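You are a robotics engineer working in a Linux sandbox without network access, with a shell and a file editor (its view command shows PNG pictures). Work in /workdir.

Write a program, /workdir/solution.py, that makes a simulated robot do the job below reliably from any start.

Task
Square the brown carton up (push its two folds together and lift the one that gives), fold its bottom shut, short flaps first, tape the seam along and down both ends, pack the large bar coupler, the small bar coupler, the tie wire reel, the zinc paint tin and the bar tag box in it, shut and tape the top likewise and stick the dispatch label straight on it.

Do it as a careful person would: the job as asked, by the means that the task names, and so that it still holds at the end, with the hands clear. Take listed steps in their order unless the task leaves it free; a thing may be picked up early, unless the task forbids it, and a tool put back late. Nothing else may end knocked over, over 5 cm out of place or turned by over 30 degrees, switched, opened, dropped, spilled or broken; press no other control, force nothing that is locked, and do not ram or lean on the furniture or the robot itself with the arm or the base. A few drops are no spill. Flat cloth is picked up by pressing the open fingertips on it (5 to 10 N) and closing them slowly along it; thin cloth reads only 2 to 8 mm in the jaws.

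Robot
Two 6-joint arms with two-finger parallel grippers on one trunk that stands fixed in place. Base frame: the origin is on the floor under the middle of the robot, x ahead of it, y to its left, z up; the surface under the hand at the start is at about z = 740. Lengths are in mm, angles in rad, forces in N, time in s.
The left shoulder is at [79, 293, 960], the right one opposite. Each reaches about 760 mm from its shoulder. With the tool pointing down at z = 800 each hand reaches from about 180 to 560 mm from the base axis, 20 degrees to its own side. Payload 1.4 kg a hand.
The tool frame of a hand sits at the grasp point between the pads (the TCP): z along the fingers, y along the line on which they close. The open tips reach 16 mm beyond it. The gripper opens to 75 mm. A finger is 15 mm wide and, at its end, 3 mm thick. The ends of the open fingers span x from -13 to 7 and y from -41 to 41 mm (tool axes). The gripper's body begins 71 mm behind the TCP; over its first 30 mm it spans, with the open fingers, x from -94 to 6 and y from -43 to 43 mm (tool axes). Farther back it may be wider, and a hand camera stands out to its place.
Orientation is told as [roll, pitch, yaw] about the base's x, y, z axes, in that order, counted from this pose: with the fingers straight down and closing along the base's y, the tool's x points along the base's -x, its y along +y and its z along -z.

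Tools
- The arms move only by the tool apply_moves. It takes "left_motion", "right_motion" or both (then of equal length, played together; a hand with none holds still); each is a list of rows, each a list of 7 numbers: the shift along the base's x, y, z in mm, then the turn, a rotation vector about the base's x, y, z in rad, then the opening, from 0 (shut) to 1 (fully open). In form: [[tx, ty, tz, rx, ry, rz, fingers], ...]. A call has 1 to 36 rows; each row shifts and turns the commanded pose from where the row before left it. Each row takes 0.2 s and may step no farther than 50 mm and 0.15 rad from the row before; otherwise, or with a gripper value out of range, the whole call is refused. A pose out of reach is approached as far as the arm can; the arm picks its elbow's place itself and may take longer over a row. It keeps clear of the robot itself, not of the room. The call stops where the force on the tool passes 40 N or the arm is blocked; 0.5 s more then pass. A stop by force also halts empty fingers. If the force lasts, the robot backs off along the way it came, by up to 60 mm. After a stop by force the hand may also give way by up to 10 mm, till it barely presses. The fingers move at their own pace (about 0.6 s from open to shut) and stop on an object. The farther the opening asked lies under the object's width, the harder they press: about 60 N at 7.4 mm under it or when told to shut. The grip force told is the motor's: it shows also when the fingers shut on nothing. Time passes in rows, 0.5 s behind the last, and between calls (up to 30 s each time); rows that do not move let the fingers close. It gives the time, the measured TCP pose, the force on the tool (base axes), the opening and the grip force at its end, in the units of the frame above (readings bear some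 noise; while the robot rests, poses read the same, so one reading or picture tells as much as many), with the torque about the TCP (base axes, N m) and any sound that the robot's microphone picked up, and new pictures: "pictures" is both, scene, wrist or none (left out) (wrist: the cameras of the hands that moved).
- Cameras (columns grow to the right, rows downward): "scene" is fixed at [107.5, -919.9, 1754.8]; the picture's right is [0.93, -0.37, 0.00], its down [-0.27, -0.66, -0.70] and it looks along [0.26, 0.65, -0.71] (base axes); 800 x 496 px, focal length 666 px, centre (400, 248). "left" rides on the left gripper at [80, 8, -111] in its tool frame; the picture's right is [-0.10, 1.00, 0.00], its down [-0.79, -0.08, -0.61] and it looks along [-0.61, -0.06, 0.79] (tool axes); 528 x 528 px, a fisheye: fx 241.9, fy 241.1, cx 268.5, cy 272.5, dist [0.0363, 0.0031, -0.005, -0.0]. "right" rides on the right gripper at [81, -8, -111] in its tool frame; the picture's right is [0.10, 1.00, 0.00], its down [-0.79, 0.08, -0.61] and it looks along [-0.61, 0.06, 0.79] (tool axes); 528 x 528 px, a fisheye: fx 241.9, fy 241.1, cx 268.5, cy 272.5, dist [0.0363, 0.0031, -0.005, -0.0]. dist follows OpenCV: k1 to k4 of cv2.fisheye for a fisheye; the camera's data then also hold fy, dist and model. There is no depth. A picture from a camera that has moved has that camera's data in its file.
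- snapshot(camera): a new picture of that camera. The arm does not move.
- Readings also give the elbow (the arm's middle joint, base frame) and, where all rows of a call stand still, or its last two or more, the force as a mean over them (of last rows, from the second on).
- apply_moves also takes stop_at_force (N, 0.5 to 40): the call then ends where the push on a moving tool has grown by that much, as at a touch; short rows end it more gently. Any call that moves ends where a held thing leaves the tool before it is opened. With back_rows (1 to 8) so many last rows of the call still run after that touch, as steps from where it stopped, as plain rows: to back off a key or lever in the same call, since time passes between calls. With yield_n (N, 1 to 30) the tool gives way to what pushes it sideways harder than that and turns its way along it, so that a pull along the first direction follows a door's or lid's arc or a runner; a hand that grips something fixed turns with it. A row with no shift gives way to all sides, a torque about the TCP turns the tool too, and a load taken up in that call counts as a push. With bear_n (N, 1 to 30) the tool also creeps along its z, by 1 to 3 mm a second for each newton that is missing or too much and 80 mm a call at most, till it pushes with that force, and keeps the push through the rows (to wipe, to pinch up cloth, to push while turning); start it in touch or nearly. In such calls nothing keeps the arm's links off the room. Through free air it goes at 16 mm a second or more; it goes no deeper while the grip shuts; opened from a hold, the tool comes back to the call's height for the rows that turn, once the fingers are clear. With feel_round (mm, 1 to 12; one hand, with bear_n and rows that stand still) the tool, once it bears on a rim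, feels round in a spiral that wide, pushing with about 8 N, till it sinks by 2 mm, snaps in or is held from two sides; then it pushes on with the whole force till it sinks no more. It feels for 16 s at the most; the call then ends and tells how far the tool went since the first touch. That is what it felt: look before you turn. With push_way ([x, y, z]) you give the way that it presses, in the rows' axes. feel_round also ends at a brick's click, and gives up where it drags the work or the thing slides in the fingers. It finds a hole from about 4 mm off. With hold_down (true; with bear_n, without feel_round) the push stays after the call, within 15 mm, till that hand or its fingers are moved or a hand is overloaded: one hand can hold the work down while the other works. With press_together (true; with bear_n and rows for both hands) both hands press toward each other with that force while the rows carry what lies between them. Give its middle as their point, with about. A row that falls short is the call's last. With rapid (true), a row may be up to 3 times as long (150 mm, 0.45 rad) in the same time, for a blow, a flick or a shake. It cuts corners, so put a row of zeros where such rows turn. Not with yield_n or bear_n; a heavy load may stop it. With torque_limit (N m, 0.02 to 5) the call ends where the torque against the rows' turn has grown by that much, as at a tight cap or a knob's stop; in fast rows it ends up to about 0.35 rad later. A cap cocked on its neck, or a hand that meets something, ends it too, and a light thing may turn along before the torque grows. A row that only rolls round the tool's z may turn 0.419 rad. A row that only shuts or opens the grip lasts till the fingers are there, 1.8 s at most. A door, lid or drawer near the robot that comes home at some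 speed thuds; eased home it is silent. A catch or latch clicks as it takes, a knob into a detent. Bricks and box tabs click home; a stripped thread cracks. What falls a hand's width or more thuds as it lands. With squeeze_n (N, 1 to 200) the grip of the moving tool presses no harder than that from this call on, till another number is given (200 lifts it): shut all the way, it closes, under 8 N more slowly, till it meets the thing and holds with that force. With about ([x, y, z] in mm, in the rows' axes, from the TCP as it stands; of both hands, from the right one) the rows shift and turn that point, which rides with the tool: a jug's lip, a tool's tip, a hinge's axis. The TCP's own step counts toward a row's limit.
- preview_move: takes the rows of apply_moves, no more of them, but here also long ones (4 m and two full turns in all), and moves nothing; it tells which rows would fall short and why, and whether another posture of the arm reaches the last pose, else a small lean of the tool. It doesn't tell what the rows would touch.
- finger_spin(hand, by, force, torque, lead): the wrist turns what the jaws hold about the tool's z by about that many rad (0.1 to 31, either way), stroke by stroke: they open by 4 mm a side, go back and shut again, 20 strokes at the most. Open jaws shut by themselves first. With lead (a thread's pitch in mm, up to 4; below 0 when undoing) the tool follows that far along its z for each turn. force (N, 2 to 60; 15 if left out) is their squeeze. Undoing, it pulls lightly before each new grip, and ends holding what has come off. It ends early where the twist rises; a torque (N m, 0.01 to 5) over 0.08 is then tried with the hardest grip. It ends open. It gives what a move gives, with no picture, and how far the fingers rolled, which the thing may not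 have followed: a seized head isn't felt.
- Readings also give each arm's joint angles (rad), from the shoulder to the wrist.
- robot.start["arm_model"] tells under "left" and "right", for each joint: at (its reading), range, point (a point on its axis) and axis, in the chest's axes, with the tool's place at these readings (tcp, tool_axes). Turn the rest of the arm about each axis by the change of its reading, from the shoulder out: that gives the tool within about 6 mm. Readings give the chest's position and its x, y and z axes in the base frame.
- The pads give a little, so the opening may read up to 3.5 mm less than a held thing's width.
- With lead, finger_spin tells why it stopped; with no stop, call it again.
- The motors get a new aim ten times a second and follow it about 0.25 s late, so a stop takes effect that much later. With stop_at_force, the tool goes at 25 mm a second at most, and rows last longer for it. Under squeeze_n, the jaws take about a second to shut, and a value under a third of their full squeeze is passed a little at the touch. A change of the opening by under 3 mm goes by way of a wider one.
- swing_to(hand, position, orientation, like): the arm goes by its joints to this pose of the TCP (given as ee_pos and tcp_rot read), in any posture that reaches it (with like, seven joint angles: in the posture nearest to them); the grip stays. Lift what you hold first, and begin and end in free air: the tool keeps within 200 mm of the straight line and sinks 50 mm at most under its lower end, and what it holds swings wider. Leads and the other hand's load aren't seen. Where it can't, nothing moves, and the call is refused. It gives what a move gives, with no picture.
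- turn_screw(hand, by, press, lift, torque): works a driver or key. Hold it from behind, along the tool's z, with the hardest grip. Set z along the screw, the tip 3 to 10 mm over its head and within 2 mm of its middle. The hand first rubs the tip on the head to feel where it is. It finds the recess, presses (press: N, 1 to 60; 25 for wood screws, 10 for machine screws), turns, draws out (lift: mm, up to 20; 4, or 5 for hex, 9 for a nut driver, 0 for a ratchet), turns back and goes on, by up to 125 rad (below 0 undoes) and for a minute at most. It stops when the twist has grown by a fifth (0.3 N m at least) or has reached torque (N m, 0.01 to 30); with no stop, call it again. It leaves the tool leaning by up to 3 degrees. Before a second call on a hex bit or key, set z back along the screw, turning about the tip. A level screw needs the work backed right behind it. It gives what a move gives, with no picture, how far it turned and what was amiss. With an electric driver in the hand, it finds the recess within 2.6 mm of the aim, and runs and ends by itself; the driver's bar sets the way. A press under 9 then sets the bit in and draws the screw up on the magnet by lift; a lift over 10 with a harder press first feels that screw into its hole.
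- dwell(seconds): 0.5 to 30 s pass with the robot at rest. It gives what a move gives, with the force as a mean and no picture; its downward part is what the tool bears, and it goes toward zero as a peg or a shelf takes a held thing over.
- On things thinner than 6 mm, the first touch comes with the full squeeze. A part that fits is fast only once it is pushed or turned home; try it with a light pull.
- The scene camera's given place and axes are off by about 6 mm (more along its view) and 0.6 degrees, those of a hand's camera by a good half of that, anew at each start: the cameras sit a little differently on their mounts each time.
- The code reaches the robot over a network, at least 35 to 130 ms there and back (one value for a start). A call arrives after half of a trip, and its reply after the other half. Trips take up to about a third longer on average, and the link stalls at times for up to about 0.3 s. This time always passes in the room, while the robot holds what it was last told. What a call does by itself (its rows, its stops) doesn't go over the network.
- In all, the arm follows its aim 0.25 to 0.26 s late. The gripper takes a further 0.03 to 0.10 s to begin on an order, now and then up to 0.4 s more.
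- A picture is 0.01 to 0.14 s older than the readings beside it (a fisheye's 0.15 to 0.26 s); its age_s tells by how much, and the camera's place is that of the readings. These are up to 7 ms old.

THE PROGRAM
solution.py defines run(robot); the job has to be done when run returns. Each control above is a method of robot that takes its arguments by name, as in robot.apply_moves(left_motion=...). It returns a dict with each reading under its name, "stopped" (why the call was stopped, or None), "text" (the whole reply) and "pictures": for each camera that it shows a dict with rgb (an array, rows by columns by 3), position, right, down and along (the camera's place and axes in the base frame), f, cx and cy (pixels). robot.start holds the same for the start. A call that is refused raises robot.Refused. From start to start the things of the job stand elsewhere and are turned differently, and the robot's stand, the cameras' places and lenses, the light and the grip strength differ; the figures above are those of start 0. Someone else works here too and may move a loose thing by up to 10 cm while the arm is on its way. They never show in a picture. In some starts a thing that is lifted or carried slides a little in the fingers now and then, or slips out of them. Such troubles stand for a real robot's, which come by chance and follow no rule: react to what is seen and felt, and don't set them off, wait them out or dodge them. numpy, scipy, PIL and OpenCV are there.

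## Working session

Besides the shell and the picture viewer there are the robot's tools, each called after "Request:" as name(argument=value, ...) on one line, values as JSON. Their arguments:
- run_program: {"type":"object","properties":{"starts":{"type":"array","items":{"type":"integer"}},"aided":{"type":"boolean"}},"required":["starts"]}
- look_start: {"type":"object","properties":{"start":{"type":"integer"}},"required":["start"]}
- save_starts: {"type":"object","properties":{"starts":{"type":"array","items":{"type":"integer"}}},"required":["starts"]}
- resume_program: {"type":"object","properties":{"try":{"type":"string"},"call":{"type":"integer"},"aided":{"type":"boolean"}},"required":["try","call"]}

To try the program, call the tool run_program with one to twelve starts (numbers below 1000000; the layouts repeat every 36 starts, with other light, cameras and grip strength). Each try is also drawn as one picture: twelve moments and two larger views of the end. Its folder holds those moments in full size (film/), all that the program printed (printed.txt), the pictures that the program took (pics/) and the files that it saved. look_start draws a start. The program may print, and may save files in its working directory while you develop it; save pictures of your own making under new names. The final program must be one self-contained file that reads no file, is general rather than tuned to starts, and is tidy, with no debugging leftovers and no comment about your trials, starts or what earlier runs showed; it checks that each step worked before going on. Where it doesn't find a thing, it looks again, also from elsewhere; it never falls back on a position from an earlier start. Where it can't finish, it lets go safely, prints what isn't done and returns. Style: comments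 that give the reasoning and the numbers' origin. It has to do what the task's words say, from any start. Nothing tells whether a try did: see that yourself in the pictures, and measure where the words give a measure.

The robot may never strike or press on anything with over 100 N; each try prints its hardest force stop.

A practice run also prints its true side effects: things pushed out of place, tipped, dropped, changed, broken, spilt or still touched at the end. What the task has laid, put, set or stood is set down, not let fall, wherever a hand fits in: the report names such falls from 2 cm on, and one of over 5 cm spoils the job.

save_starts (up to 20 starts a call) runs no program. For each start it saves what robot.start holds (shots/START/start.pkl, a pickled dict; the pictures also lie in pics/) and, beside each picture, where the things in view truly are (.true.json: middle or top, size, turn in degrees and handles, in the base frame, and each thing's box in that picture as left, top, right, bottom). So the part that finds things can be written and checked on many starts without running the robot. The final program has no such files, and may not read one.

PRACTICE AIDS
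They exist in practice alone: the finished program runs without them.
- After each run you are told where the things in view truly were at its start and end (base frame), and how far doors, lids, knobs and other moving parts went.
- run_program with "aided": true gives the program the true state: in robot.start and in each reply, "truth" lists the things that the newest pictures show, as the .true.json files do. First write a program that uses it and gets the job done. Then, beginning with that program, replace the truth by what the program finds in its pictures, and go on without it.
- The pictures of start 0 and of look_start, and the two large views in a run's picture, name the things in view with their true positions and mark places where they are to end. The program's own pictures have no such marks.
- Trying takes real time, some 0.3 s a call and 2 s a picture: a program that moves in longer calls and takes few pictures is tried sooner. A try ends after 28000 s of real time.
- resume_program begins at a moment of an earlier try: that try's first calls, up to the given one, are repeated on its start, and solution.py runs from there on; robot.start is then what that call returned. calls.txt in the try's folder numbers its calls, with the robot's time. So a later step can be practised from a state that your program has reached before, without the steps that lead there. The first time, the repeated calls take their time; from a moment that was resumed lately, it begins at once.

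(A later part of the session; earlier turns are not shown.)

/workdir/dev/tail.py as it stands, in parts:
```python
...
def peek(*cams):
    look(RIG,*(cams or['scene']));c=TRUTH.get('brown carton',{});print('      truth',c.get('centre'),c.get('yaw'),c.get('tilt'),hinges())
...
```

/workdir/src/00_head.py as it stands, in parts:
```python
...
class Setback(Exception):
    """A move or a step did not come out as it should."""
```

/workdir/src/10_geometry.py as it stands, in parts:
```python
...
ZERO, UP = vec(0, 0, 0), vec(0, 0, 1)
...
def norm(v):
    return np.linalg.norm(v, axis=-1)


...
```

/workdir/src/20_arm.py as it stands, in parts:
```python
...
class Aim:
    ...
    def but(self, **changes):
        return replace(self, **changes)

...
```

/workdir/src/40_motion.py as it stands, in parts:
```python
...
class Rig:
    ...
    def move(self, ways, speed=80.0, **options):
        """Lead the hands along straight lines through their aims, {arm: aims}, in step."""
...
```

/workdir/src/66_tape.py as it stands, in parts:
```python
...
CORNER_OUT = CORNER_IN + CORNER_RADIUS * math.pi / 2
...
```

```bash
cd /workdir && cat src/60_square.py src/62_turn.py src/64_flaps.py
```

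```text
# ---------------------------------------------------------------------------------------------
# Squaring the carton up
# ---------------------------------------------------------------------------------------------

def line_up(rig, relook, way, choices, arms, cost=None, **rules):
    """Bring the hands to the beginning of the best way(arm, *choice) and look from there. It
    returns each arm's choice, once the thing that relook(views) finds has stayed in its place."""
    for _ in range(4):
        chosen = {arm: rig.best(arm, partial(way, arm), choices(arm) if callable(choices) else choices,
                                cost, **rules) for arm in arms}
        rig.travel({arm: way(arm, *chosen[arm])[0] for arm in arms})
        relook(look(rig, *[arm.name for arm in arms]))
        if all(norm(way(arm, *chosen[arm])[0].point - arm.aim.point) < 12 for arm in arms):
            return chosen
    raise Setback("the thing does not stay in its place")


def at_fold(carton, arm, along, pitch, corner=None, raised=0.0, push=0.0):
    """The shut fingertips in the groove of the left or the right fold of the lying carton.

    Between the two folds lies a crease that stays on the bench. The right fold rises about it
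    as the corner opens; the left one can be `raised` about it."""
    corner = carton.corner if corner is None else corner
    crease = carton.ground.child((along, WIDTH / 2 * cos(carton.corner) - LENGTH / 2, 0))
    left = crease(0, LENGTH * cos(raised) - 1, LENGTH * sin(raised))
    right = crease(0, 3 - WIDTH * cos(corner), CARD + WIDTH * sin(corner))
    # Leaning by 33 degrees, the fingers meet the card with the very edge of their tips.
    lean = -33 - 0.6 * raised if arm.side > 0 else 33 + 0.1 * corner
    return Aim(left if arm.side > 0 else right, crease.axes @ rx(lean) @ ry(-pitch) @ DOWNWARD,
               force=arm.side * push * unit(right - left))


FOLD_CHOICES = list(itertools.product((-24, -12, 0, 12, 24), (0, 5, 10, 15, 20, 28)))
AT_CARTON = {"ignore": ("carton",), "touch": ("bench",), "beside": False}


def squaring_way(carton, arm, along, pitch):
    """The poses of squaring in outline, to judge the room by."""
    hold = partial(at_fold, carton, arm, along, pitch)
    beside = hold().shifted(carton.ground.axes @ vec(0, 11 * arm.side, 0))
    return [beside.shifted(55 * UP), beside, hold(push=15), hold(45, push=6), hold(90, 0, 5),
            hold(90, 50, 2), hold(78).shifted(carton.ground.axes @ vec(0, 60 * arm.side, 30))][:7 - (arm.side > 0)]


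def squaring_room(rig, carton, arm, ignore=()):
    ways = [squaring_way(carton, arm, along, pitch) for along, pitch in FOLD_CHOICES
            if pitch in (10, 20)]
    return rig.rate(arm, ways, **{**AT_CARTON, "ignore": ("carton", *ignore)}).max()


def room_around(rig, carton, ignore=()):
    """How far the carton keeps from the other things."""
    spots = np.array(list(itertools.product((0,), np.linspace(-1, 1, 7), np.linspace(-1, 1, 4))))
    points = np.vstack([prism.frame.world(spots * prism.extent) for prism in carton.prisms()])
    return min(shape.distance(points).min() for shape in rig.obstacles(("carton", *ignore)))


def slide_flat(rig):
    """If the hands cannot get at both folds, take the flat carton by its side edges and slide it
    to the nearest place where they can. It returns whether that was needed."""
    def workable(carton, room):
        return all(squaring_room(rig, carton, arm, GOODS) > room for arm in rig.arms[::-1])

    def on_the_way(change, share):
        return rig.carton.changed(share * np.r_[change, [0] * 5])

    if workable(rig.carton, 8):
        return False
    changes = sorted(itertools.product(range(-120, 181, 20), range(-60, 181, 15), range(-40, 56, 5)),
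                     key=lambda change: norm(change * vec(1, 1, 2)))
    tight = min(room_around(rig, rig.carton), 12) - 4
    change = next((change for change in changes
                   if abs(on_the_way(change, 1).yaw) < 25
                   and rig.bench.distance(on_the_way(change, 1).ground.origin) < -110
                   and all(room_around(rig, on_the_way(change, s)) > tight for s in (1, 0.6, 0.3))
                   and workable(on_the_way(change, 1), 14)), None)
    if change is None:
        raise Setback("there is no place where both hands reach the folds")
    goal = on_the_way(change, 1)

    def hold(carton, arm, along, pitch, roll, out=0):
        return Aim(carton.ground(along, arm.side * ((LENGTH + WIDTH) / 2 + 2 + out), 4),
                   carton.ground.axes @ rx(-15 * arm.side) @ ry(-pitch) @ DOWNWARD
                   @ rz(-arm.side * roll))

    def way(arm, *choice):
        beside = hold(rig.carton, arm, *choice, 10)
        return [beside.shifted(60 * UP), beside, hold(goal, arm, *choice, 8)]

    chosen = line_up(rig, partial(locate_carton, rig), way,
                     list(itertools.product(range(-120, 121, 20), (0, 15, 30, 45), (0, 45, 90))),
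                     rig.arms, lambda along, pitch, roll: abs(along) / 12 + (pitch + roll) / 20,
                     **AT_CARTON)
    rig.move({arm: way(arm, *chosen[arm])[:2] for arm in rig.arms})
    ways = {arm: [] for arm in rig.arms}
    change = goal.x - rig.carton.x, goal.y - rig.carton.y, goal.yaw - rig.carton.yaw
    # 4 N hold it well, and are less than half of what would make it buckle.
    for share, push in ((0, 0), (0, 4), (0.5, 4), (1, 4), (1, 0)):
        aims = {arm: hold(on_the_way(change, share), arm, *chosen[arm]) for arm in rig.arms}
        for arm, aim in aims.items():
            ways[arm].append(aim.but(force=push * unit(aims[rig.other(arm)].point - aim.point)))
    rig.move(ways, 45)
    rig.note(goal)
    rig.move({arm: way(arm, *chosen[arm])[1::-1] for arm in rig.arms})
    locate_carton(rig, look(rig, "left", "right"))
    return True


def unfold(rig, hold, height):
    """Push the folds of the flat carton together and lift the right one until it gives.
    The folds are 7 mm thick, so the tips take their heights from a touch of the bench."""
    left, right = rig.arms
    outward = {arm: rig.carton.ground.axes[:, 1] * arm.side for arm in rig.arms}

    def level(arm, out, z, force=ZERO):
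        return hold[arm]().but(point=vec(*(hold[arm]().point + out * outward[arm])[:2], z),
                               force=force)

    rig.move({arm: [level(arm, 11, BENCH + 55), level(arm, 11, BENCH + 8)] for arm in rig.arms})
    rig.move({arm: [level(arm, 11, BENCH + 2), level(arm, 11, BENCH + 2, -3 * UP)]
              for arm in rig.arms}, 25)
    floor = {arm: arm.tool(*TIP)[2] for arm in rig.arms}
    z = floor[right] + height
    for out in (11, 8, 5):
        rig.move({left: [level(left, out - 2, floor[left], -UP)], right: [level(right, out, z)]}, 25)
        z += floor[right] + height - right.tool(*TIP)[2]
    for push, lift in ((3, 0), (6, 0), (6, 25), (9, 25), (12, 25), (15, 25), (18, 25), (21, 25)):
        rig.move({left: [level(left, 0, floor[left], -push * outward[left] - 3 * UP)] * 4,
                  right: [level(right, 0, z + lift,
                                -push * outward[right] + (lift > 0) * (0.5 - 0.075 * push) * UP)]},
                 25)
        if -right.lag @ outward[right] - left.lag @ outward[left] > 25:
            raise Setback("a fingertip slipped off its fold")
        if right.tool(*TIP)[2] > floor[right] + height + 16:
            return 11
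    raise Setback("the fold does not give")


def square_up(rig):
    """Open the flat carton, and bend its corners past square so that they stay near it."""
    for _ in range(3):
        if rig.carton.corner > 8 or not slide_flat(rig):
            break
    loose = (0 if rig.carton.corner < 8 else 10, 0, 0, 0, 0)
    chosen = line_up(rig, lambda views: locate_carton(rig, views, loose),
                     lambda arm, *choice: squaring_way(rig.carton, arm, *choice), FOLD_CHOICES,
                     rig.arms, lambda along, pitch: abs(along) / 6 + abs(pitch - 8) / 1.5,
                     **AT_CARTON)
    carton = rig.carton
    hold = {arm: partial(at_fold, carton, arm, *chosen[arm]) for arm in rig.arms}
    corner = unfold(rig, hold, 7.5)
    corners = np.linspace(corner, 90, 12)[1:]
    rig.move({arm: [hold[arm](c, 0, np.interp(c, (11, 35, 60, 90), (11, 6, 4, 2.5))) for c in corners]
              for arm in rig.arms}, 45)
    # Let go now, the corners would spring back to 27 degrees; bent to their end at 135 they rest
    # near 80. Raising the left fold does that without the carton leaning over the things.
    angles = [*np.linspace(0, 47, 11), *np.linspace(42, 1, 8)]
    inward = -carton.ground.axes[:, 1]
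    rig.move({rig.right: [hold[rig.right](90).but(force=-7.5 * UP)],
              rig.left: [hold[rig.left](90, a).but(force=(2.2 - a / 50) * inward
                                                   + (0 < i < 11) * (1.5 - a / 100) * UP)
                         for i, a in enumerate(angles)]}, 75)
    fold = hold[rig.right](78)
    rig.move({rig.left: [hold[rig.left]().shifted(35 * UP - 12 * inward)],
              rig.right: [fold, fold.shifted(25 * UP + 20 * inward),
                          fold.shifted(35 * UP + 60 * inward)]}, 45)
    middle = carton.ground(0, WIDTH / 2 * (cos(carton.corner) - cos(79)), 0)
    rig.note(replace(carton, x=middle[0], y=middle[1], corner=79))
    locate_carton(rig, look(rig, "scene", "left", "right"), (15, 0, 0, 0, 0))
    if rig.carton.corner < 68:
        raise Setback(f"the corners sprang back to {rig.carton.corner:.0f} degrees")
# ---------------------------------------------------------------------------------------------
# Carrying and turning the carton
# ---------------------------------------------------------------------------------------------

HANG = 60.0  # so far above its centre of gravity the carton hangs, between two fingertips


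def tipped(carton):
    """The carton after a quarter turn away from the robot."""
    if carton.lying:
        return replace(carton, lying=False)
    return replace(carton, lying=True, corner=180 - carton.corner,
                   upper=carton.lower, lower=carton.upper)


def pivot(carton, arm, offset):
    """The point of an end wall that lies by `offset` from the centre of gravity. Shutting the
    flaps at one mouth moves that centre by 14 mm toward the other."""
    wall = carton.wall(arm.name)
    shift = 14 * (min(carton.lower) > 45) - 14 * (min(carton.upper) > 45)
    # A little toward the sharp corners, the tips press the carton square instead of flat.
    aside = 0.45 * (90 - carton.corner)
    return wall.world(vec(CARD / 2 + 2, aside, shift) + (offset @ wall.axes) * (0, 1, 1))


def carrying_way(carton, goal, arm, first, second, dip, roll):
    """Take the carton by its ends, lift it and set it down as `goal`. Taken on the side that is to
    come up, it swings round by its own weight. `first` and `second` are the fingers' headings."""
    outward = [arm.side * each.ground.axes[:, 1] for each in (carton, goal)]
    tips = carton.lying != goal.lying
    start = pivot(carton, arm, HANG * (-carton.ground.axes[:, 0] if tips else UP))
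    take = Aim(start, pointing(carton.yaw - arm.side * first, dip, roll))
    put = Aim(pivot(goal, arm, HANG * UP), pointing(goal.yaw - arm.side * second, dip, roll))
    high = BENCH + math.hypot(tips * (start[2] - BENCH), put.point[2] - BENCH) + 15
    return [take.shifted(30 * outward[0]), take, take.shifted((15 + 15 * tips) * UP),
            put.shifted((high - put.point[2]) * UP), put, put.shifted(30 * outward[1])]


def carrying_choices(carton, goal, arm):
    """Those with which nothing but a corner of the tips touches the wall."""
    def clear(each, heading, dip, roll):
        axes, normal = pointing(each.yaw - arm.side * heading, dip, roll), each.wall(arm.name).axes[:, 0]
        return headroom(axes, normal) > 6 and -normal @ axes[:, 2] < cos(12)
    headings = range(30, 111, 10)
    return [(first, second, dip, roll) for dip in (5, 15, 25, 35) for roll in range(-180, 180, 30)
            for second in headings if clear(goal, second, dip, roll)
            for first in headings if abs(first - second) < 35 and clear(carton, first, dip, roll)]


def carry(rig, place, tip):
    """Bring the carton to a place (x, y, yaw), with or without a quarter turn."""
    def there(carton):
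        return replace(carton, x=place[0], y=place[1], yaw=place[2])

    def goal():
        return replace(there(tipped(rig.carton) if tip else rig.carton), corner=90)

    def way(arm, *choice):
        return carrying_way(rig.carton, goal(), arm, *choice)

    chosen = line_up(rig, partial(locate_carton, rig), way,
                     lambda arm: carrying_choices(rig.carton, goal(), arm), rig.arms,
                     lambda first, second, dip, roll: (abs(first - 75) + abs(second - 75) + dip) / 8,
                     ignore=("carton",), beside=False)
    print("  carry", chosen.values())  # DEV
    ways = {arm: way(arm, *chosen[arm]) for arm in rig.arms}
    rig.move({arm: ways[arm][:1] for arm in rig.arms})
    rig.settle(*rig.arms, within=3)
    # The carton weighs 1.1 N, and a tip slides on card at about half of what it presses with.
    held = {arm: [aim.but(force=5 * unit(facing.point - aim.point) + 0.55 * UP)
                  for aim, facing in zip(ways[arm], ways[rig.other(arm)])] for arm in rig.arms}
    rig.move({arm: [ways[arm][1], held[arm][1]] for arm in rig.arms}, 35)
    rig.move({arm: held[arm][2:4] for arm in rig.arms}, 50)
    peek("scene")  # DEV
    rig.move({arm: [held[arm][4], *ways[arm][4:]] for arm in rig.arms}, 30)
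    guesses = there(rig.carton), rig.note(goal())
    locate_carton(rig, look(rig, "scene", "left", "right"), (8, 0, 0, 0, 0), *guesses)
    peek("scene")  # DEV


def work_place(rig):
    return 430, -155, 5


def stand_up(rig):
    carry(rig, work_place(rig), True)
    if rig.carton.lying:
        raise Setback("the carton fell back")
# ---------------------------------------------------------------------------------------------
# Folding the flaps
# ---------------------------------------------------------------------------------------------

LEVER = 62.0  # so far from its crease a flap is handled
ENDS = ("carton left", "carton right", "carton upper left", "carton upper right")
SET = 0.55  # a flap springs back to this share of the angle to which it was bent


def on_short_flap(carton, arm, heading, dip, slant, angle, push=0.0, off=0.0, nearer=6.0):
    """The shut fingertips on the short flap at the arm's end. As the flap goes down the fingers
    get steeper, to stay within `slant` of its normal, and turn their flat side to it."""
    flap, steep = carton.flap(arm.name, angle), np.clip(angle - slant, dip, 78)
    return Aim(flap(5 + off, nearer * arm.side, LEVER),
               pointing(carton.yaw - arm.side * np.interp(steep, (dip, 62), (heading, 90)), steep),
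               force=-push * flap.axes[:, 0])


def short_flap_way(carton, depths, arm, *choice):
    """In to the arm's depth, back out to 100 degrees, and out of the far long flap's way.
    A crease resists most at 60 degrees, and less once it has broken."""
    at, start = partial(on_short_flap, carton, arm, *choice), carton.upper[SIDES.index(arm.name)]
    fresh = ((0, 12, 32, 60, 80, 100, 155), (0.5, 3, 5, 6.5, 5.5, 3, 4.6))
    pushes = fresh if start < 30 else ((start, 155), (0.5, 4.6))
    angles = np.r_[np.linspace(start, 100, 11), np.linspace(100, depths[arm.name], 8)[1:]]
    return ([at(start, off=25)] + [at(a, np.interp(a, *pushes)) for a in angles]
            + [at(a, (a - SET * angles[-1]) / 20) for a in angles[:9:-2][1:]] + [at(100, 1), at(100, 1, nearer=30)])


SHORT_FLAP_CHOICES = list(itertools.product(range(50, 101, 5), (15, 22, 30, 38), (15, 30, 45, 60, 82)))


def on_long_flap(carton, side, dip, angle, push=0.0, gap=0.0, off=0.0):
    """The left hand's pinch on the left end of a long flap, 28 mm deep. It pushes down, and as the
    crease resists with up to 0.6 N m, it twists, too."""
    sign = 1 if side == "far" else -1
    point = carton.flap(side, angle)(0, sign * (LENGTH / 2 - 28 + off), LEVER)
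    return Aim(point, carton.ground.axes @ ry(-sign * angle) @ pointing(-90, dip), gap, -push * UP,
               torque=-sign * 0.09 * push * min(angle / 60, 1) * carton.ground.axes[:, 1])


def long_flap_way(carton, side, dip):
    """Beyond 82 degrees the lower finger would meet the end wall."""
    at, start = partial(on_long_flap, carton, side, dip), carton.upper[SIDES.index(side)]
    return [at(start, gap=45, off=55), at(start, gap=45),
            *[at(a, 5.5) for a in np.linspace(start, 82, 12)], at(65, 3), at(45),
            at(45, gap=26), at(45, gap=26, off=55)]


LONG_FLAP_CHOICES = [(dip,) for dip in range(-12, 25, 6)]


def fold_long_flap(rig, side):
    left = rig.left

    def way(_, dip):
        return long_flap_way(rig.carton, side, dip)

    chosen = line_up(rig, lambda views: locate_carton(rig, views + look(rig, "scene"), (3, 0, 0, 3, 3)),
                     way, LONG_FLAP_CHOICES, [left], lambda dip: abs(dip) / 4, ignore=("carton",))
    print("  long", side, chosen[left])  # DEV
    aims = way(left, *chosen[left])
    rig.move({left: aims[:2]})
    rig.grip(left, 0)
    rig.move({left: aims[2:-4]}, 60)
    peek()  # DEV
    rig.move({left: aims[-4:-2]}, 60)
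    rig.grip(left, aims[-1].gap)
    rig.move({left: aims[-1:]})
    rig.note(rig.carton.folded(**{side: 44}))


def fold_in(rig, packed=False):
    """Fold the short flaps of the upper mouth in, and break the creases of the long ones.

    The long flaps pass the short ones only if these lie level, and so they stay only after being
    bent almost against the wall. Over the goods there is no room for that: there the right hand
    holds its flap down until the first long flap locks it."""
    left, right = rig.arms
    depths = {"left": 155, "right": 112 if packed else 155}

    def way(arm, *choice):
        return short_flap_way(rig.carton, depths, arm, *choice)

    chosen = line_up(rig, lambda views: locate_carton(rig, views + look(rig, "scene"), (3, 3, 3, 0, 0)),
                     way, SHORT_FLAP_CHOICES, rig.arms,
                     lambda heading, dip, slant: (abs(heading - 90) + abs(dip - 30) + slant / 2) / 8,
                     least=-8, ignore=ENDS, beside=False)
    print("  short", chosen.values())  # DEV
    ways = {arm: way(arm, *chosen[arm]) for arm in rig.arms}
    rig.move({arm: ways[arm][:12] for arm in rig.arms}, 45)
    peek()  # DEV
    rig.move({arm: ways[arm][12:19] for arm in rig.arms}, 45)
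    peek()  # DEV
    rig.move({left: ways[left][19:-1], right: ways[right][19:]}, 70)
    rig.move({left: [on_short_flap(rig.carton, left, *chosen[left], a, off=15) for a in (90, 50, 10)]})
    rig.note(rig.carton.folded(left=90, right=90))
    fold_long_flap(rig, "far")
    rig.move({right: [on_short_flap(rig.carton, right, *chosen[right], a, off=15)
                      for a in (90, 50, 10, -10)]})
    fold_long_flap(rig, "near")
    locate_carton(rig, look(rig, "scene", "left", "right"), (3, 0, 0, 10, 10))
    peek()  # DEV
    if min(rig.carton.upper[2:]) < 36:
        raise Setback("a long flap has sprung back")
```

```bash
cd /workdir && cat src/66_tape.py src/90_run.py dev/b.py dev/tail.py dev/dry.py dev/stubs.py dev/off.py dev/pic.py dev/o
```

```text
# ---------------------------------------------------------------------------------------------
# Taping
# ---------------------------------------------------------------------------------------------

# The gun is held across its handle, 50 mm ahead of its middle, with the tool's x to the nose.
GUN_IN_HAND = Frame(vec(-50, 0, -7), rx(180))
GUN_WEIGHT, GUN_CENTRE = 4.0, vec(112, 15, 0)
# The roller's way, counted from the middle of the seam: the corners begin and end, the tape ends.
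CORNER_RADIUS = ROLLER_RADIUS + 6
CORNER_IN = LENGTH / 2 + CARD - 6
CORNER_OUT = CORNER_IN + CORNER_RADIUS * math.pi / 2
TAPE_END = CORNER_OUT + 60


def on_seam(carton, held, way, slope, push=0.0, off=0.0):
    """The gun's roller so far along its way from right to left. At a `slope` of 90 degrees the
    gun's nose points down, at 0 to the right. Unrolling the tape takes 0.7 N."""
    level = np.clip(way, -CORNER_IN, CORNER_IN)
    bend = np.clip((way - level) / CORNER_RADIUS, -math.pi / 2, math.pi / 2)
    surface = carton.frame.child((0, level, LONG_RIM + CARD / 2 - 6), about(0, -bend))
    return Aim(surface(0, way - level - bend * CORNER_RADIUS, CORNER_RADIUS + off),
               carton.frame.axes @ pointing(0, 0, slope - 90) @ rx(180) @ held.axes.T,
               force=surface.axes @ vec(0, min(push, 0.7), -push), at=held.world(ROLLER))


def taping_way(carton, held):
    """Up the right end and on to the top, along the seam, and down the left end. The tape sticks
    from some 4 N on, but on the corners the soft arm would slip off with more than 1 N."""
    def high(*rows):
        return [on_seam(carton, held, *row) for row in rows]

    def low(*rows):
        """With the hand between the robot's beam below and the left arm above. At over 22
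        degrees the blade would scrape the left wall."""
        rises = [880 - on_seam(carton, held, way, 0).point[2] for way, *_ in rows]
        return [on_seam(carton, held, way, np.clip(rise / 3, -12, 22), *rest)
                for rise, (way, *rest) in zip(rises, rows)]
    corner = np.linspace(CORNER_IN, CORNER_OUT, 6)
    return (high((-TAPE_END, 106, 0, 40), (-TAPE_END, 106), (-TAPE_END, 106, 5),
                 (-CORNER_OUT - 5, 106, 5), *[(-way, 103, 1.2) for way in corner[::-1]],
                 (5 - CORNER_IN, 95, 1.2), (5 - CORNER_IN, 92, 5), (-60, 85, 5)),
            high((0, 50, 5), (50, 15, 5)) + low((CORNER_IN - 20, 5)),
            low((CORNER_IN - 5, 5), *[(way, 1.2) for way in corner], (CORNER_OUT + 5, 1.2),
                (CORNER_OUT + 5, 5), (TAPE_END, 5), (TAPE_END,), (TAPE_END - 25, 0, 50)))


def on_both_flaps(carton, along, dip, angle, above=0.0):
    """The left hand's open fingertips on both long flaps, 68 mm from their creases."""
    return Aim(carton.frame(0, along, LONG_RIM + 7 + 68 * cos(angle) + above),
               pointing(carton.yaw - 90, dip), min(WIDTH + CARD - 136 * sin(angle), FULL_GAP),
               -8 * max(angle / 45 - 1, 0) * UP)


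def shutting_way(carton, along, dip):
    return [on_both_flaps(carton, along, dip, 45, 40),
            *[on_both_flaps(carton, along, dip, angle) for angle in range(45, 91, 5)]]


SHUTTING_CHOICES = list(itertools.product((30, 45, 60, 75), (35, 40, 45, 50)))


def steadying_way(carton, across, along, heading, dip, roll):
    """The left fingertips press the carton on the bench, so that it does not give way."""
    aim = Aim(carton.frame(across, along, LONG_RIM + 5), pointing(heading, dip, roll))
    return [aim.shifted(30 * UP), aim, aim.but(force=-9 * UP)]


STEADYING_CHOICES = list(itertools.product((-45, 0, 45), (-20, 10, 40), range(-70, -19, 10),
                                           range(25, 66, 10), range(-60, 121, 30)))


def swung(gun, angle):
    """The gun after its handle has been pushed round. It turns about the far rim of its hub."""
    middle = gun.frame(140, 26, 0)
    place = middle + rz(angle) @ (gun.frame.origin - middle)
    return replace(gun, x=place[0], y=place[1], yaw=gun.yaw + angle)


def at_gun(gun, held=GUN_IN_HAND, gap=0.0):
    return Aim(gun.frame(*GUN_CENTRE), gun.frame.axes @ held.axes.T, gap, at=held.world(GUN_CENTRE))


def gun_way(gun, skew):
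    """The wrist cannot roll far enough to face the handle squarely. So the open fingers come
    down astride it at a `skew`, and swing it round by that much."""
    grip = at_gun(swung(gun, skew), gap=48)
    astride = grip.shifted(gun.frame(50, 0, 0) - swung(gun, skew).frame(50, 0, 0)).but(gap=FULL_GAP)
    return [astride.shifted(70 * UP), astride, grip, grip.shifted(45 * UP)]


def fetch_gun(rig):
    right = rig.right

    def way(_, skew):
        return gun_way(rig.things[GUN], skew)

    skew, = line_up(rig, partial(locate, rig, GUN), way, [(s,) for s in range(-40, 61, 2)], [right],
                    lambda skew: 2 * abs(skew), least=4, ignore=(GUN,), touch=("bench",))[right]
    print("  gun", skew)  # DEV
    aims = way(right, skew)
    rig.move({right: [aims[1].shifted(35 * UP)]})
    rig.settle(right, within=2)
    rig.move({right: aims[1:3]}, 45)
    rig.note(swung(rig.things[GUN], skew))
    rig.grasp(right, GUN, 20, GUN_IN_HAND, GUN_WEIGHT, GUN_CENTRE)
    peek("right")  # DEV
    rig.move({right: [aims[3].but(gap=0)]}, 45)
    peek("right")  # DEV


def tape(rig):
    """Hold the long flaps shut and run the gun over the seam and both ends."""
    left, right = rig.arms
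    if not right.load:
        fetch_gun(rig)
    rig.travel({right: taping_way(rig.carton, right.load.frame)[0][0]}, pace=0.6)
    chosen = line_up(rig, lambda views: locate_carton(rig, views + look(rig, "scene"), (2, 0, 0, 3, 3)),
                     lambda _, *choice: shutting_way(rig.carton, *choice), SHUTTING_CHOICES, [left],
                     lambda along, dip: (along + abs(dip - 45)) / 8, ignore=("carton",))[left]
    print("  shut", chosen)  # DEV
    peek("right")  # DEV
    rig.move({left: shutting_way(rig.carton, *chosen)[:1]})
    rig.settle(left)
    rig.move({left: shutting_way(rig.carton, *chosen)}, 50)
    carton = rig.note(replace(rig.carton, upper=SHUT))
    peek("left")  # DEV
    first, middle, last = taping_way(carton, right.load.frame)
    steady = rig.best(left, partial(steadying_way, carton), STEADYING_CHOICES,
                      lambda across, along, *_: (abs(across) - along) / 8,
                      touch=("carton",), beside=[middle[-1], last[4], last[-3], last[-1]])
    print("  steady", steady)  # DEV
    rig.move({right: first[:3]}, 30)
    rig.move({right: first[3:4]}, 30)
    rig.move({right: first[4:-1]}, 30)
    rig.move({right: first[-1:]}, 30)
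    rig.move({left: [left.aim.eased(), left.aim.eased().shifted(60 * UP)]})
    rig.travel({left: Aim(vec(400, 120, 1200), pointing(-30, 30))})
    rig.move({right: middle}, 45)
    peek("left")  # DEV
    rig.travel({left: steadying_way(carton, *steady)[0]}, berth=12)
    rig.move({left: steadying_way(carton, *steady)}, 50)
    rig.move({right: last[:1]}, 30)
    rig.move({right: last[1:-3]}, 30)
    rig.move({right: last[-3:-2]}, 30)
    rig.move({right: last[-2:]}, 30)
    rig.move({left: steadying_way(carton, *steady)[::-1]})
    rig.travel({left: Aim(vec(400, 120, 1200), pointing(-30, 30))}, berth=12)
    peek("left", "scene")  # DEV
    rig.travel({right: first[0].shifted(40 * UP)}, pace=0.6)
    peek("right")  # DEV
    for aim in (Aim(carton.frame(0, 160, 90), pointing(-85, 30)), Aim(carton.frame(0, 60, 130), pointing(-85, 30))):  # DEV
        rig.travel({left: aim})  # DEV
        peek("left")  # DEV
# ---------------------------------------------------------------------------------------------
# The job
# ---------------------------------------------------------------------------------------------

STEPS = (("survey", survey), ("square", square_up), ("stand", stand_up), ("fold", fold_in), ("tape", tape),)


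def run(robot):
    rig = Rig(robot)
    for _, step in STEPS:
        step(rig)
#!/usr/bin/env python3
"""b.py final | b.py [-x extra.py] [-r rundir step] [-u upto] [-v]"""
import sys,glob,pickle,zlib,base64
a=sys.argv[1:]
s='\n\n'.join(open(f).read() for f in sorted(glob.glob('/workdir/src/*.py')))
if 'final' in a: s=''.join(l for l in s.splitlines(True) if not l.rstrip().endswith('# DEV'))
else:
    s+=open('/workdir/dev/tail.py').read()
    if '-v' in a: s+='VERBOSE=True\n'
    if '-t' in a: s+=f'LIMIT={a[a.index("-t")+1]}\n'
    if '-u' in a: s+=f'UPTO={a[a.index("-u")+1]}\n'
    if '-r' in a:
        i=a.index('-r');cp=pickle.load(open(f'/workdir/runs/{a[i+1]}/log.pkl','rb'))['cps'][int(a[i+2])]
        s+=f'RESUME={base64.b64encode(zlib.compress(pickle.dumps(cp)))!r}\n';print('resume',a[i+1],'call',cp[1])
    if '-x' in a: s+=open(a[a.index('-x')+1]).read()
open('/workdir/solution.py','w').write(s);compile(s,'solution.py','exec')


# ---- development harness (never part of the final file) ----
import io, os, pickle, sys, time, traceback, base64, zlib
np.set_printoptions(precision=1, suppress=True, linewidth=220)
def I(v): return ','.join(f'{x:.0f}' for x in v)
class _P(pickle.Pickler):
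    def persistent_id(s,o):
        if isinstance(o,Tap): return '@robot'
        if isinstance(o,type) and globals().get(o.__name__) is o and o.__module__==Rig.__module__: return o.__name__
def _dumps(o):
    f=io.BytesIO();_P(f).dump(o);return f.getvalue()
def _loads(b,robot=None):
    u=pickle.Unpickler(io.BytesIO(b));u.persistent_load=lambda k:robot if k=='@robot' else globals()[k];return u.load()
TRUTH={};T0=time.time();LIMIT=900
class Tap:
    def __init__(s,robot,n=0):
        s._r=robot;s.start=robot.start;s.Refused=robot.Refused;s.n=n;s.log=[];s.last=robot.start;s.pics=0;s.note(robot.start)
    def note(s,o):
        for t in o.get('truth') or []: TRUTH[t['name'].replace('brown carton ','')]=dict(t,call=s.n)
        if 'left_ee_pos' in o: s.last=o
        odd={x:y for x,y in o.items() if x not in('stopped','text','time_s','truth','pictures','chest position','chest axes','arm_model','taken') and not x.startswith(('left_','right_')) and 'joints allow' not in x}
        if odd or o.get('stopped'): print('   **',s.n,o.get('stopped') or '',str(odd)[:260])
    def __getattr__(s,k):
        def f(**a):
            if time.time()-T0>LIMIT: raise RuntimeError('watchdog')
            o=getattr(s._r,k)(**a);s.n+=1;s.pics+=len(o.get('pictures') or ());s.note(o);return o
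        return f
VERBOSE=False;VIEWS=[];FRIC=[];RESUME=None;HOOK=None;UPTO=99;RIG=None
_play=Rig.play
def _play2(s,tracks,**k):
    before={a:a.sent for a in tracks}
    _play(s,tracks,**k)
    for a,(q,e,g) in tracks.items(): FRIC.append((a.name,s.robot.n,np.vstack([before[a],a.commands(q,e)+a.trim])[-12:],a.read,e[-1]))
Rig.play=_play2
def tell(rig,*arms,tag=''):
    for a in arms or rig.arms: print(f' {rig.robot.n} {tag} {a.name[0]} at',I(a.tool(*a.aim.at)),'lag',I(a.lag),I(np.degrees(turn_between(a.aim.axes,a.tool.axes))),'F',I(rig.robot.last[a.name+'_wrist_force']),f'gap {a.gap:.1f}')
_move=Rig.move
def _move2(s,ways,*a,**k):
    _move(s,ways,*a,**k)
    if VERBOSE: tell(s,*ways,tag=sys._getframe(1).f_code.co_name)
Rig.move=_move2
_vi=View.__init__
def _vi2(s,rig,camera,picture):
    _vi(s,rig,camera,picture)
    VIEWS.append(dict(camera=camera,call=rig.robot.n,pos=np.array(picture['position']),sum=int(s.rgb[::7,::7].sum()),rig=_dumps(rig),truth=dict(TRUTH)))
View.__init__=_vi2
def hinges():
    return ' '.join(f"{''.join(w[0] for w in n.split())}={t['now']:.0f}{'' if t['call']>=RIG.robot.n-3 else '?'}" for n,t in sorted(TRUTH.items(),key=lambda a:a[0].split()[::-1]) if 'now' in t)
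def peek(*cams):
    look(RIG,*(cams or['scene']));c=TRUTH.get('brown carton',{});print('      truth',c.get('centre'),c.get('yaw'),c.get('tilt'),hinges())
def run(robot):
    global RIG
    so=sys.stdout;sys.stdout=f=open('out.txt','w');cps={};t0=time.time()
    try:
        if RESUME:
            first,n,blob,tr=pickle.loads(zlib.decompress(base64.b64decode(RESUME)));TRUTH.update(tr);tap=Tap(robot,n);rig=_loads(blob,tap)
            for k,v in Rig(Tap(type('S',(),dict(start=robot.start if 'left_ee_pos' in robot.start else robot.dwell(seconds=.5),Refused=Exception)))).__dict__.items(): rig.__dict__.setdefault(k,v)
            tap.n+='left_ee_pos' not in robot.start
        else: first=0;tap=Tap(robot);rig=Rig(tap)
        RIG=rig
        for i in range(first,min(UPTO,len(STEPS))+1):
            cps[i]=(i,tap.n,_dumps(rig),dict(TRUTH))
            print(f'== {i}',STEPS[i][0] if i<len(STEPS) else 'END','call',tap.n,'t',tap.last.get('time_s'),'pics',tap.pics,'cpu %.0f wall %.0f'%(time.process_time(),time.time()-t0));f.flush()
            if HOOK: HOOK(rig,i)
            if i<min(UPTO,len(STEPS)): STEPS[i][1](rig)
    except Setback as e:
        print('SETBACK',e,[f'{x.name}:{x.lineno}' for x in traceback.extract_tb(e.__traceback__)[1:]]);tell(rig);peek('left','right','scene')
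    except Exception: traceback.print_exc(file=f)
    finally:
        pickle.dump(dict(cps=cps,views=VIEWS,fric=FRIC,truth=TRUTH),open('log.pkl','wb'));f.close();sys.stdout=so
# dry run of the steps on the stored layouts, perception stubbed out:  dry.py first last layouts...
exec(open('/workdir/dev/off.py').read())
look=lambda rig,*c:[]
def locate_carton(rig,views,hinges=None,*g): return rig.note(g[-1]) if g else rig.carton
def locate(rig,name,*a,**k): return rig.things[name]
def unfold(rig,hold,h):
    rig.move({a:[hold[a](11,0,11)] for a in rig.arms});return 11
if os.path.exists('/workdir/dev/stubs.py'): exec(open('/workdir/dev/stubs.py').read())
if __name__=='__main__':
  for n in sys.argv[3:] or range(36):
    rig=checkpoint(n,int(sys.argv[1])) if '_' in str(n) else layout(int(n));o=[];t0=time.time()
    for name,step in STEPS[int(sys.argv[1]):int(sys.argv[2])+1]:
        try: step(rig);c=rig.carton;o.append(f"{rig.robot.last['time_s']:.0f}s")
        except Setback as e: o.append(f"{name} FAILS {e} "+' '.join(f'{x.name}:{x.lineno}' for x in traceback.extract_tb(e.__traceback__)[1:4]));break
    c=rig.carton;print(n,*o,I([c.x,c.y,c.yaw]),'cpu %.0f'%(time.time()-t0),flush=True)
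peek=lambda *a:None
_g=Rig.grasp
def _g2(s,arm,name,width,*a,**k):
    s.grip=lambda arm,gap,**o:(setattr(arm,'gap',width),setattr(arm,'aim',arm.aim.but(gap=0)));_g(s,arm,name,width,*a,**k);del s.grip
Rig.grasp=_g2
"""offline helpers: exec(open('/workdir/dev/off.py').read())"""
import os; os.environ['OPENBLAS_NUM_THREADS']='1'
import glob,json
from PIL import Image
for _f in sorted(glob.glob('/workdir/src/*.py'))+['/workdir/dev/tail.py']: exec(compile(open(_f).read(),_f,'exec'))
LIMIT=1e9
class Fake:
    class Refused(Exception): pass
    def __init__(s,start): s.start=dict(start); s.o={k:v for k,v in start.items() if k not in('pictures','arm_model')}; s.o['time_s']=0
    def apply_moves(s,**k):
        o=dict(s.o);n=0
        for h in('left','right'):
            p=np.array(o[h+'_ee_pos']);R=Rotation.from_euler('xyz',o[h+'_tcp_rot']).as_matrix()
            for r in k.get(h+'_motion',[]):
                assert norm(r[:3])<50 and norm(r[3:6])<0.15,r
                p=p+r[:3];R=rotation(r[3:6])@R;o[h+'_finger_gap']=r[6]*75;n=len(k[h+'_motion'])
            o[h+'_ee_pos']=p;o[h+'_tcp_rot']=Rotation.from_matrix(R).as_euler('xyz')
        o['time_s']=round(o['time_s']+n*.2+.6,1);s.o=o;return o
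    def snapshot(s,camera): return {'pictures':{camera:s.start['pictures'][camera]}}
    def dwell(s,seconds): return s.o
    def swing_to(s,**k): return s.o
def shot(n):
    global RIG
    RIG=Rig(Tap(Fake(pickle.load(open(f'/workdir/shots/{n}/start.pkl','rb')))));return RIG
class Run:
    def __init__(s,name):
        s.dir=f'/workdir/runs/{name}';s.log=pickle.load(open(s.dir+'/log.pkl','rb'));s.meta=s.log['views'];s.files={}
        for c in('left','right','scene'):
            fs=sorted(glob.glob(f'{s.dir}/pics/*_{c}.png'),key=lambda f:int(os.path.basename(f).split('_')[0]));ms=[i for i,m in enumerate(s.meta) if m['camera']==c]
            s.files.update(zip(ms,fs[len(fs)-len(ms):]))
    def rig(s,i): return _loads(s.meta[i]['rig'],shot(0).robot)
    def view(s,i,rig=None):
        f=s.files[i];p=json.load(open(f.replace('.png','.json')));p['rgb']=np.array(Image.open(f).convert('RGB'))
        assert int(p['rgb'][::7,::7].sum())==s.meta[i]['sum'],f
        r=_loads(s.meta[i]['rig']);v=View.__new__(View);_vi(v,r,s.meta[i]['camera'],p)
        if rig: v.place(rig)
        v.index=i;return v
def draw(view,prisms,others=(),im=None,col=(255,0,255),spacing=6):
    im=view.rgb.copy() if im is None else im
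    for u in view.outline(prisms,others,spacing)[2]: im[int(round(u[1])),int(round(u[0]))]=col
    return im
def mont(ims,cols,w,names=None,out='/workdir/tmp/a.png'):
    ims=[cv2.resize(i,(w,int(i.shape[0]*w/i.shape[1])),interpolation=cv2.INTER_AREA) for i in ims];h=max(i.shape[0] for i in ims)
    M=np.full((h*((len(ims)-1)//cols+1),w*cols,3),255,np.uint8)
    for k,i in enumerate(ims):
        if names: cv2.putText(i,str(names[k]),(2,12),0,.45,(255,255,0))
        M[k//cols*h:k//cols*h+i.shape[0],k%cols*w:k%cols*w+w]=i
    Image.fromarray(M).save(out)
def true_thing(T,name):
    t=T.get(name)
    if not t: return None
    off={LARGE:90,SMALL:90,TAGS:0,REEL:0,TIN:0,FEEDER:-90,LABEL:-90,GUN:0}[name]
    return Thing(name,t['centre'][0],t['centre'][1],t['yaw']+off,t['foot_top_z'][0])
def crop(v,p,mm,im=None,out=120):
    u=v.project(p);h=mm*v.lens['f']/norm(p-v.frame.origin);k=out/2/h
    return cv2.warpAffine(v.rgb if im is None else im,np.array([[k,0,out/2-k*u[0]],[0,k,out/2-k*u[1]]]),(out,out),flags=cv2.INTER_CUBIC),(lambda px:(px-u)*k+out/2)
def cropdraw(v,prisms,mm,out=120,others=(),spacing=8,centre=None):
    im,f=crop(v,prisms[0].frame.origin if centre is None else centre,mm,out=out)
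    for u in f(v.outline(prisms,others,spacing)[2]): cv2.circle(im,(int(round(u[0])),int(round(u[1]))),1 if out>150 else 0,(255,0,255),-1)
    return im
def load(name,step=1):
    r=Run(name);rig=_loads(r.log['cps'][step][2],shot(0).robot)
    if name.startswith('051'):
        rig.casts={}
        for m in r.meta: g=_loads(m['rig']);g.casts={};m['rig']=_dumps(g)
    return r,rig
import inspect
_s=open('/workdir/src/50_vision.py').read();_s=_s[_s.index('def fit('):_s.index('def hand_cameras')]
exec(_s.replace('def fit(','def fit_size(').replace("np.array([f.axes for f in frames])","np.array([p.frame.axes*p.extent/o.extent for p,o in zip(model(trial),prisms)])"))
def layout(n):
    rig=shot(n);rig.things,rig.bench,rig.fixtures=_loads(pickle.load(open('/workdir/tmp/lay2.pkl','rb'))[n]);return rig
def checkpoint(name,step):
    global RIG
    rig=load(name,step)[1];f=rig.robot._r
    for a in rig.arms:
        p=Posture(a.side,a.sent[None]);f.o[a.name+'_ee_pos']=p.tcp[0];f.o[a.name+'_tcp_rot']=Rotation.from_matrix(p.axes[0]@DOWNWARD).as_euler('xyz')
    RIG=rig;return rig
# pic.py run first last cols width : logged views with the carton model as known just after
exec(open('/workdir/dev/off.py').read())
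r=Run(sys.argv[1]);n=len(r.meta);sel=eval(sys.argv[2]);ims=[];names=[]
for i in sel:
    i%=n;v=r.view(i);ims.append(v.rgb.copy());names.append(f"{i} c{r.meta[i]['call']}")
mont(ims,int(sys.argv[3]),int(sys.argv[4]),names)
#!/bin/bash
# o [pattern] : out.txt of the latest run
n=$(ls /workdir/runs | sort | tail -1 | cut -d_ -f1)
for d in /workdir/runs/${n}_*; do echo "# $(basename $d)"; if [ -n "$1" ]; then grep -E "$1|SETBACK|Error|\*\*" $d/out.txt; else cat $d/out.txt; fi | cut -c1-200; done; date +%H:%M
```

View /workdir/start0/pics/000_scene.png

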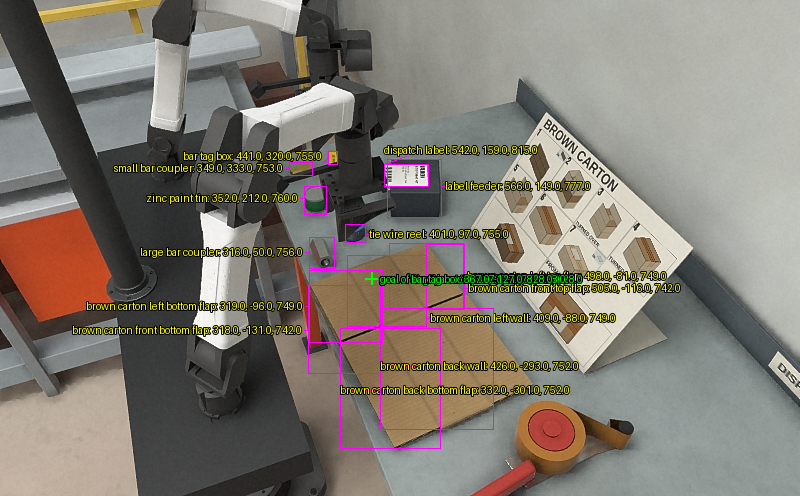

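```bash
cd /workdir && ls runs | tail -20 && cat runs/060_start2/out.txt | cut -c1-190 | head -90; ls dev tmp | head -120
```

```text
050_start40
050_start76
051_start0
051_start1
051_start2
051_start3
052_start0
052_start16
052_start21
052_start9
053_start21
054_start16
054_start2
054_start21
055_start2
056_start2
057_start2
058_start2
059_start2
060_start2
== 4 tape call 103 t 166.9 pics 0 cpu 1 wall 0
  search tape gun 0.56 0.74 124 [-2.5  2.4  1.6]
  gun 14
 106 fetch_gun r at 467,-560,805 lag -2,-1,1 -0,0,-0 F 1,-0,-0 gap 75.0
 107 settle r at 468,-560,804 lag -0,-1,0 -0,-0,-0 F 0,0,-1 gap 75.0
 108 fetch_gun r at 478,-574,768 lag -3,3,-1 1,1,0 F -2,4,0 gap 48.1
  grasp tape gun 21.8 of 20
      truth [329.0, -153.0, 876.0] -89.0 90 bbf=41 fbf=42 lbf=90 rbf=90? btf=0? ftf=1 ltf=0 rtf=-0? bw=92 lw=88 rw=88?
 111 fetch_gun r at 480,-576,809 lag -1,2,-5 0,0,0 F -0,-1,-5 gap 21.8
      truth [329.0, -153.0, 876.0] -89.0 90 bbf=41 fbf=42 lbf=90 rbf=90? btf=0? ftf=1 ltf=0 rtf=-0? bw=92 lw=88 rw=88?
 115 HOOK l at 416,-123,936 lag -1,-1,2 -0,-0,-0 F 0,-0,9 gap 37.6
     hub [-2.6  0.6 -3.2] true centre [ 36.5 -18.3  -2.3] handle [-57.6  -1.7  -1. ] rw [419.0, -276.0, 876.0] 0 T [0.03, -0.05, -0.01] 56.4
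      truth [329.0, -152.0, 876.0] -89.0 90 bbf=87 fbf=87 lbf=90 rbf=90 btf=0? ftf=1? ltf=0 rtf=-0? bw=92 lw=88 rw=88
 118 HOOK r at 416,-289,873 lag -1,-1,0 -0,-0,-0 F -0,-1,-4 gap 21.8
     hub [-2.1  0.2 -3.3] true centre [ 35.3 -19.5  -3.7] handle [-57.6  -2.6  -1.5] rw [419.0, -276.0, 876.0] 119 T [-0.01, -0.09, 0.05] 56.8
      truth [329.0, -152.0, 876.0] -89.0 90 bbf=87 fbf=87 lbf=90 rbf=90 btf=0? ftf=1? ltf=0 rtf=-0? bw=92 lw=88 rw=88
 120  l at 416,-123,936 lag -1,-1,2 -0,-0,-0 F 0,-1,8 gap 37.6
 121 HOOK r at 416,-287,875 lag -1,1,2 -0,-0,0 F 0,-2,-4 gap 21.8
     hub [-2.4 -0.1 -3.1] true centre [ 35.2 -21.1  -3.3] handle [-58.6  -3.7  -1.7] rw [419.0, -276.0, 876.0] 122 T [-0.32, 0.01, 0.0] 56.6
      truth [329.0, -152.0, 876.0] -89.0 90 bbf=87 fbf=87 lbf=90 rbf=90 btf=0? ftf=1? ltf=0 rtf=-0? bw=92 lw=88 rw=88
 123  l at 416,-123,935 lag -1,-1,1 -0,-0,0 F 1,0,8 gap 37.6
 124 HOOK r at 415,-281,876 lag -2,6,4 1,-0,1 F 0,-4,-5 gap 21.8
     hub [-2.1 -0.1 -3.2] true centre [ 35.  -21.6  -3.7] handle [-58.8  -3.4  -2.4] rw [420.0, -271.0, 876.0] 125 T [-0.49, -0.06, -0.06] 56.6
      truth [329.0, -148.0, 876.0] -88.0 90 bbf=87 fbf=87 lbf=90 rbf=90 btf=0? ftf=1? ltf=0 rtf=-0? bw=92 lw=88 rw=88
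 126  l at 416,-123,935 lag -1,-1,1 -0,-0,0 F 1,-1,8 gap 37.6
 127 HOOK r at 409,-264,877 lag -8,23,4 3,1,3 F -0,-3,-4 gap 21.8
     hub [-2.6  0.3 -3.1] true centre [ 35.2 -21.   -3. ] handle [-58.5  -3.9  -1.8] rw [419.0, -253.0, 876.0] 128 T [-0.49, -0.06, 0.0] 56.7
      truth [328.0, -132.0, 876.0] -88.0 90 bbf=89 fbf=89 lbf=90 rbf=90 btf=0? ftf=1 ltf=0 rtf=-0? bw=91 lw=89 rw=89
 129  l at 415,-122,934 lag -2,-0,-0 0,0,-0 F -1,0,6 gap 37.6
 130 HOOK r at 400,-246,877 lag -17,42,4 6,2,5 F 2,-3,-4 gap 21.8
     hub [-2.3  0.2 -3.2] true centre [ 35.4 -21.5  -3.8] handle [-58.1  -4.2  -2.4] rw [416.0, -234.0, 876.0] 131 T [-0.54, -0.06, -0.01] 57.2
      truth [326.0, -111.0, 876.0] -89.0 90 bbf=89 fbf=89 lbf=90 rbf=90 btf=0? ftf=1 ltf=0? rtf=-0? bw=92 lw=88 rw=88
 132  l at 415,-122,933 lag -2,-0,-1 0,0,0 F 0,1,7 gap 37.6
 133 HOOK r at 412,-283,870 lag -5,5,-3 1,1,0 F -1,1,-4 gap 21.8
     hub [-2.4  0.3 -2.7] true centre [ 35.4 -18.   -2.7] handle [-57.6  -0.8  -0.8] rw [416.0, -234.0, 876.0] 134 T [0.0, -0.03, -0.01] 56.7
      truth [326.0, -111.0, 876.0] -89.0 90 bbf=89 fbf=89 lbf=90 rbf=90 btf=0? ftf=1 ltf=0? rtf=-0? bw=92 lw=88 rw=88
 135  l at 415,-122,933 lag -2,-0,-1 0,0,0 F -0,0,7 gap 37.6
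 136 HOOK r at 414,-231,966 lag -2,1,1 0,0,0 F 0,-0,-3 gap 21.8
 137 HOOK r at 416,-233,940 lag -1,-1,-0 -0,0,0 F 1,0,-4 gap 21.8
     hub [-2.3  0.4 -3. ] true centre [ 35.  -16.8  -4.3] handle [-58.1   0.9  -3.5] rw [416.0, -234.0, 876.0] 138 T [0.09, 0.02, 0.02] 56.5
 139 HOOK r at 415,-230,940 lag -2,2,-1 0,0,0 F 1,0,-2 gap 21.8
     hub [-2.7  0.3 -2.6] true centre [ 35.6 -17.8  -5.1] handle [-58.4   0.3  -3.5] rw [416.0, -234.0, 876.0] 140 T [0.15, 0.03, -0.04] 56.4
   ** 141  {'heard': 'rip'}
 141 HOOK r at 416,-229,941 lag -0,3,-0 0,-0,0 F 0,0,1 gap 21.8
     hub [-2.5  0.1 -3.1] true centre [ 36.  -17.5  -4.7] handle [-58.   -0.3  -3.5] rw [416.0, -234.0, 876.0] 142 T [0.13, 0.01, -0.04] 57.0
 143 HOOK r at 416,-230,941 lag -1,2,0 0,-0,0 F 1,0,1 gap 21.8
     hub [-2.5  0.3 -2.8] true centre [ 36.5 -17.2  -4.5] handle [-57.5  -0.1  -3.3] rw [416.0, -234.0, 876.0] 144 T [0.2, -0.17, 0.0] 56.7
 145 HOOK r at 417,-229,941 lag -0,3,1 0,-0,0 F 1,-0,4 gap 21.8
     hub [-2.5  0.2 -2.9] true centre [ 36.9 -17.5  -4.7] handle [-56.1  -0.4  -3.4] rw [417.0, -234.0, 876.0] 146 T [0.33, -0.14, -0.04] 56.0
      truth [327.0, -111.0, 876.0] -89.0 90 bbf=90 fbf=90 lbf=90 rbf=90 btf=0? ftf=1 ltf=0 rtf=-0? bw=92 lw=88 rw=88
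SETBACK end ['HOOK:2080']
 147  l at 414,-121,932 lag -3,0,-2 0,0,0 F -1,-0,9 gap 37.6
 147  r at 417,-229,941 lag -0,3,1 0,-0,0 F 1,-0,4 gap 21.8
      truth [327.0, -111.0, 876.0] -89.0 90 bbf=90 fbf=90 lbf=90 rbf=90 btf=0? ftf=1 ltf=0 rtf=-0? bw=92 lw=88 rw=88?
dev:
b.py
cal1.py
cal2.py
cal3.py
cam.py
crop.py
drv.py
dry.py
gun.py
kin.py
last.sh
lay.py
lay2.py
mk.sh
mont.py
o
off.py
p1.py
p10.py
p11.py
p12.py
p13.py
p14.py
p15.py
p16.py
p17.py
p18.py
p19.py
p2.py
p20.py
p21.py
p22.py
p23.py
p24.py
p25.py
p3.py
p4.py
p5.py
p6.py
p7.py
p8.py
p9.py
pic.py
stubs.py
tail.py

tmp:
a.png
b.png
cal.pkl
carve.py
col.py
k.py
lay.pkl
lay2.pkl
log.pkl
m0.png
m1.png
m2.png
out.txt
t.py
t1.py
t2.py
t3.py
t4.py
t5.py
x.py
```

```bash
cd /workdir && python3 - <<'E'
import re
s=open('src/66_tape.py').read()
s=s.replace("-8 * max(angle / 45 - 1, 0) * UP)","-np.interp(angle, (45, 85, 90), (0, 8, HOLD_DOWN)) * UP)")
s=s.replace("aim.but(force=-9 * UP)]","aim.but(force=-HOLD_DOWN * UP)]")
s=s.replace("TAPE_END = CORNER_OUT + 60\n","TAPE_END = CORNER_OUT + 60\nHOLD_DOWN = 17.0  # pressed on the bench with this, the carton does not slide away from the roller\n")
s=s.replace('''def tape(rig):''','''def roll(rig, aims):
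    """Lead the roller through the aims while the left hand takes up half of its sideways push."""
    left, right = rig.arms
    rig.move({right: aims, left: [left.aim.but(force=-HOLD_DOWN * UP - aim.force * (0.5, 0.5, 0))
                                  for aim in aims]}, 30)
    peek()  # DEV
    if norm(right.lag) > 15:
        raise Setback("the roller has left its way")


def tape(rig):''')
s=s.replace('''    rig.move({right: first[:3]}, 30)
    rig.move({right: first[3:4]}, 30)
    rig.move({right: first[4:-1]}, 30)
    rig.move({right: first[-1:]}, 30)
''','''    for part in (first[:3], first[3:4], first[4:-1], first[-1:]):
        roll(rig, part)
''')
s=s.replace('''    rig.move({right: last[:1]}, 30)
    rig.move({right: last[1:-3]}, 30)
    rig.move({right: last[-3:-2]}, 30)
    rig.move({right: last[-2:]}, 30)
''','''    for part in (last[:1], last[1:-3], last[-3:-2], last[-2:]):
        roll(rig, part)
''')
open('src/66_tape.py','w').write(s)
E
python3 dev/b.py -v -r 058_start2 4
```

```text
resume 058_start2 call 103
```

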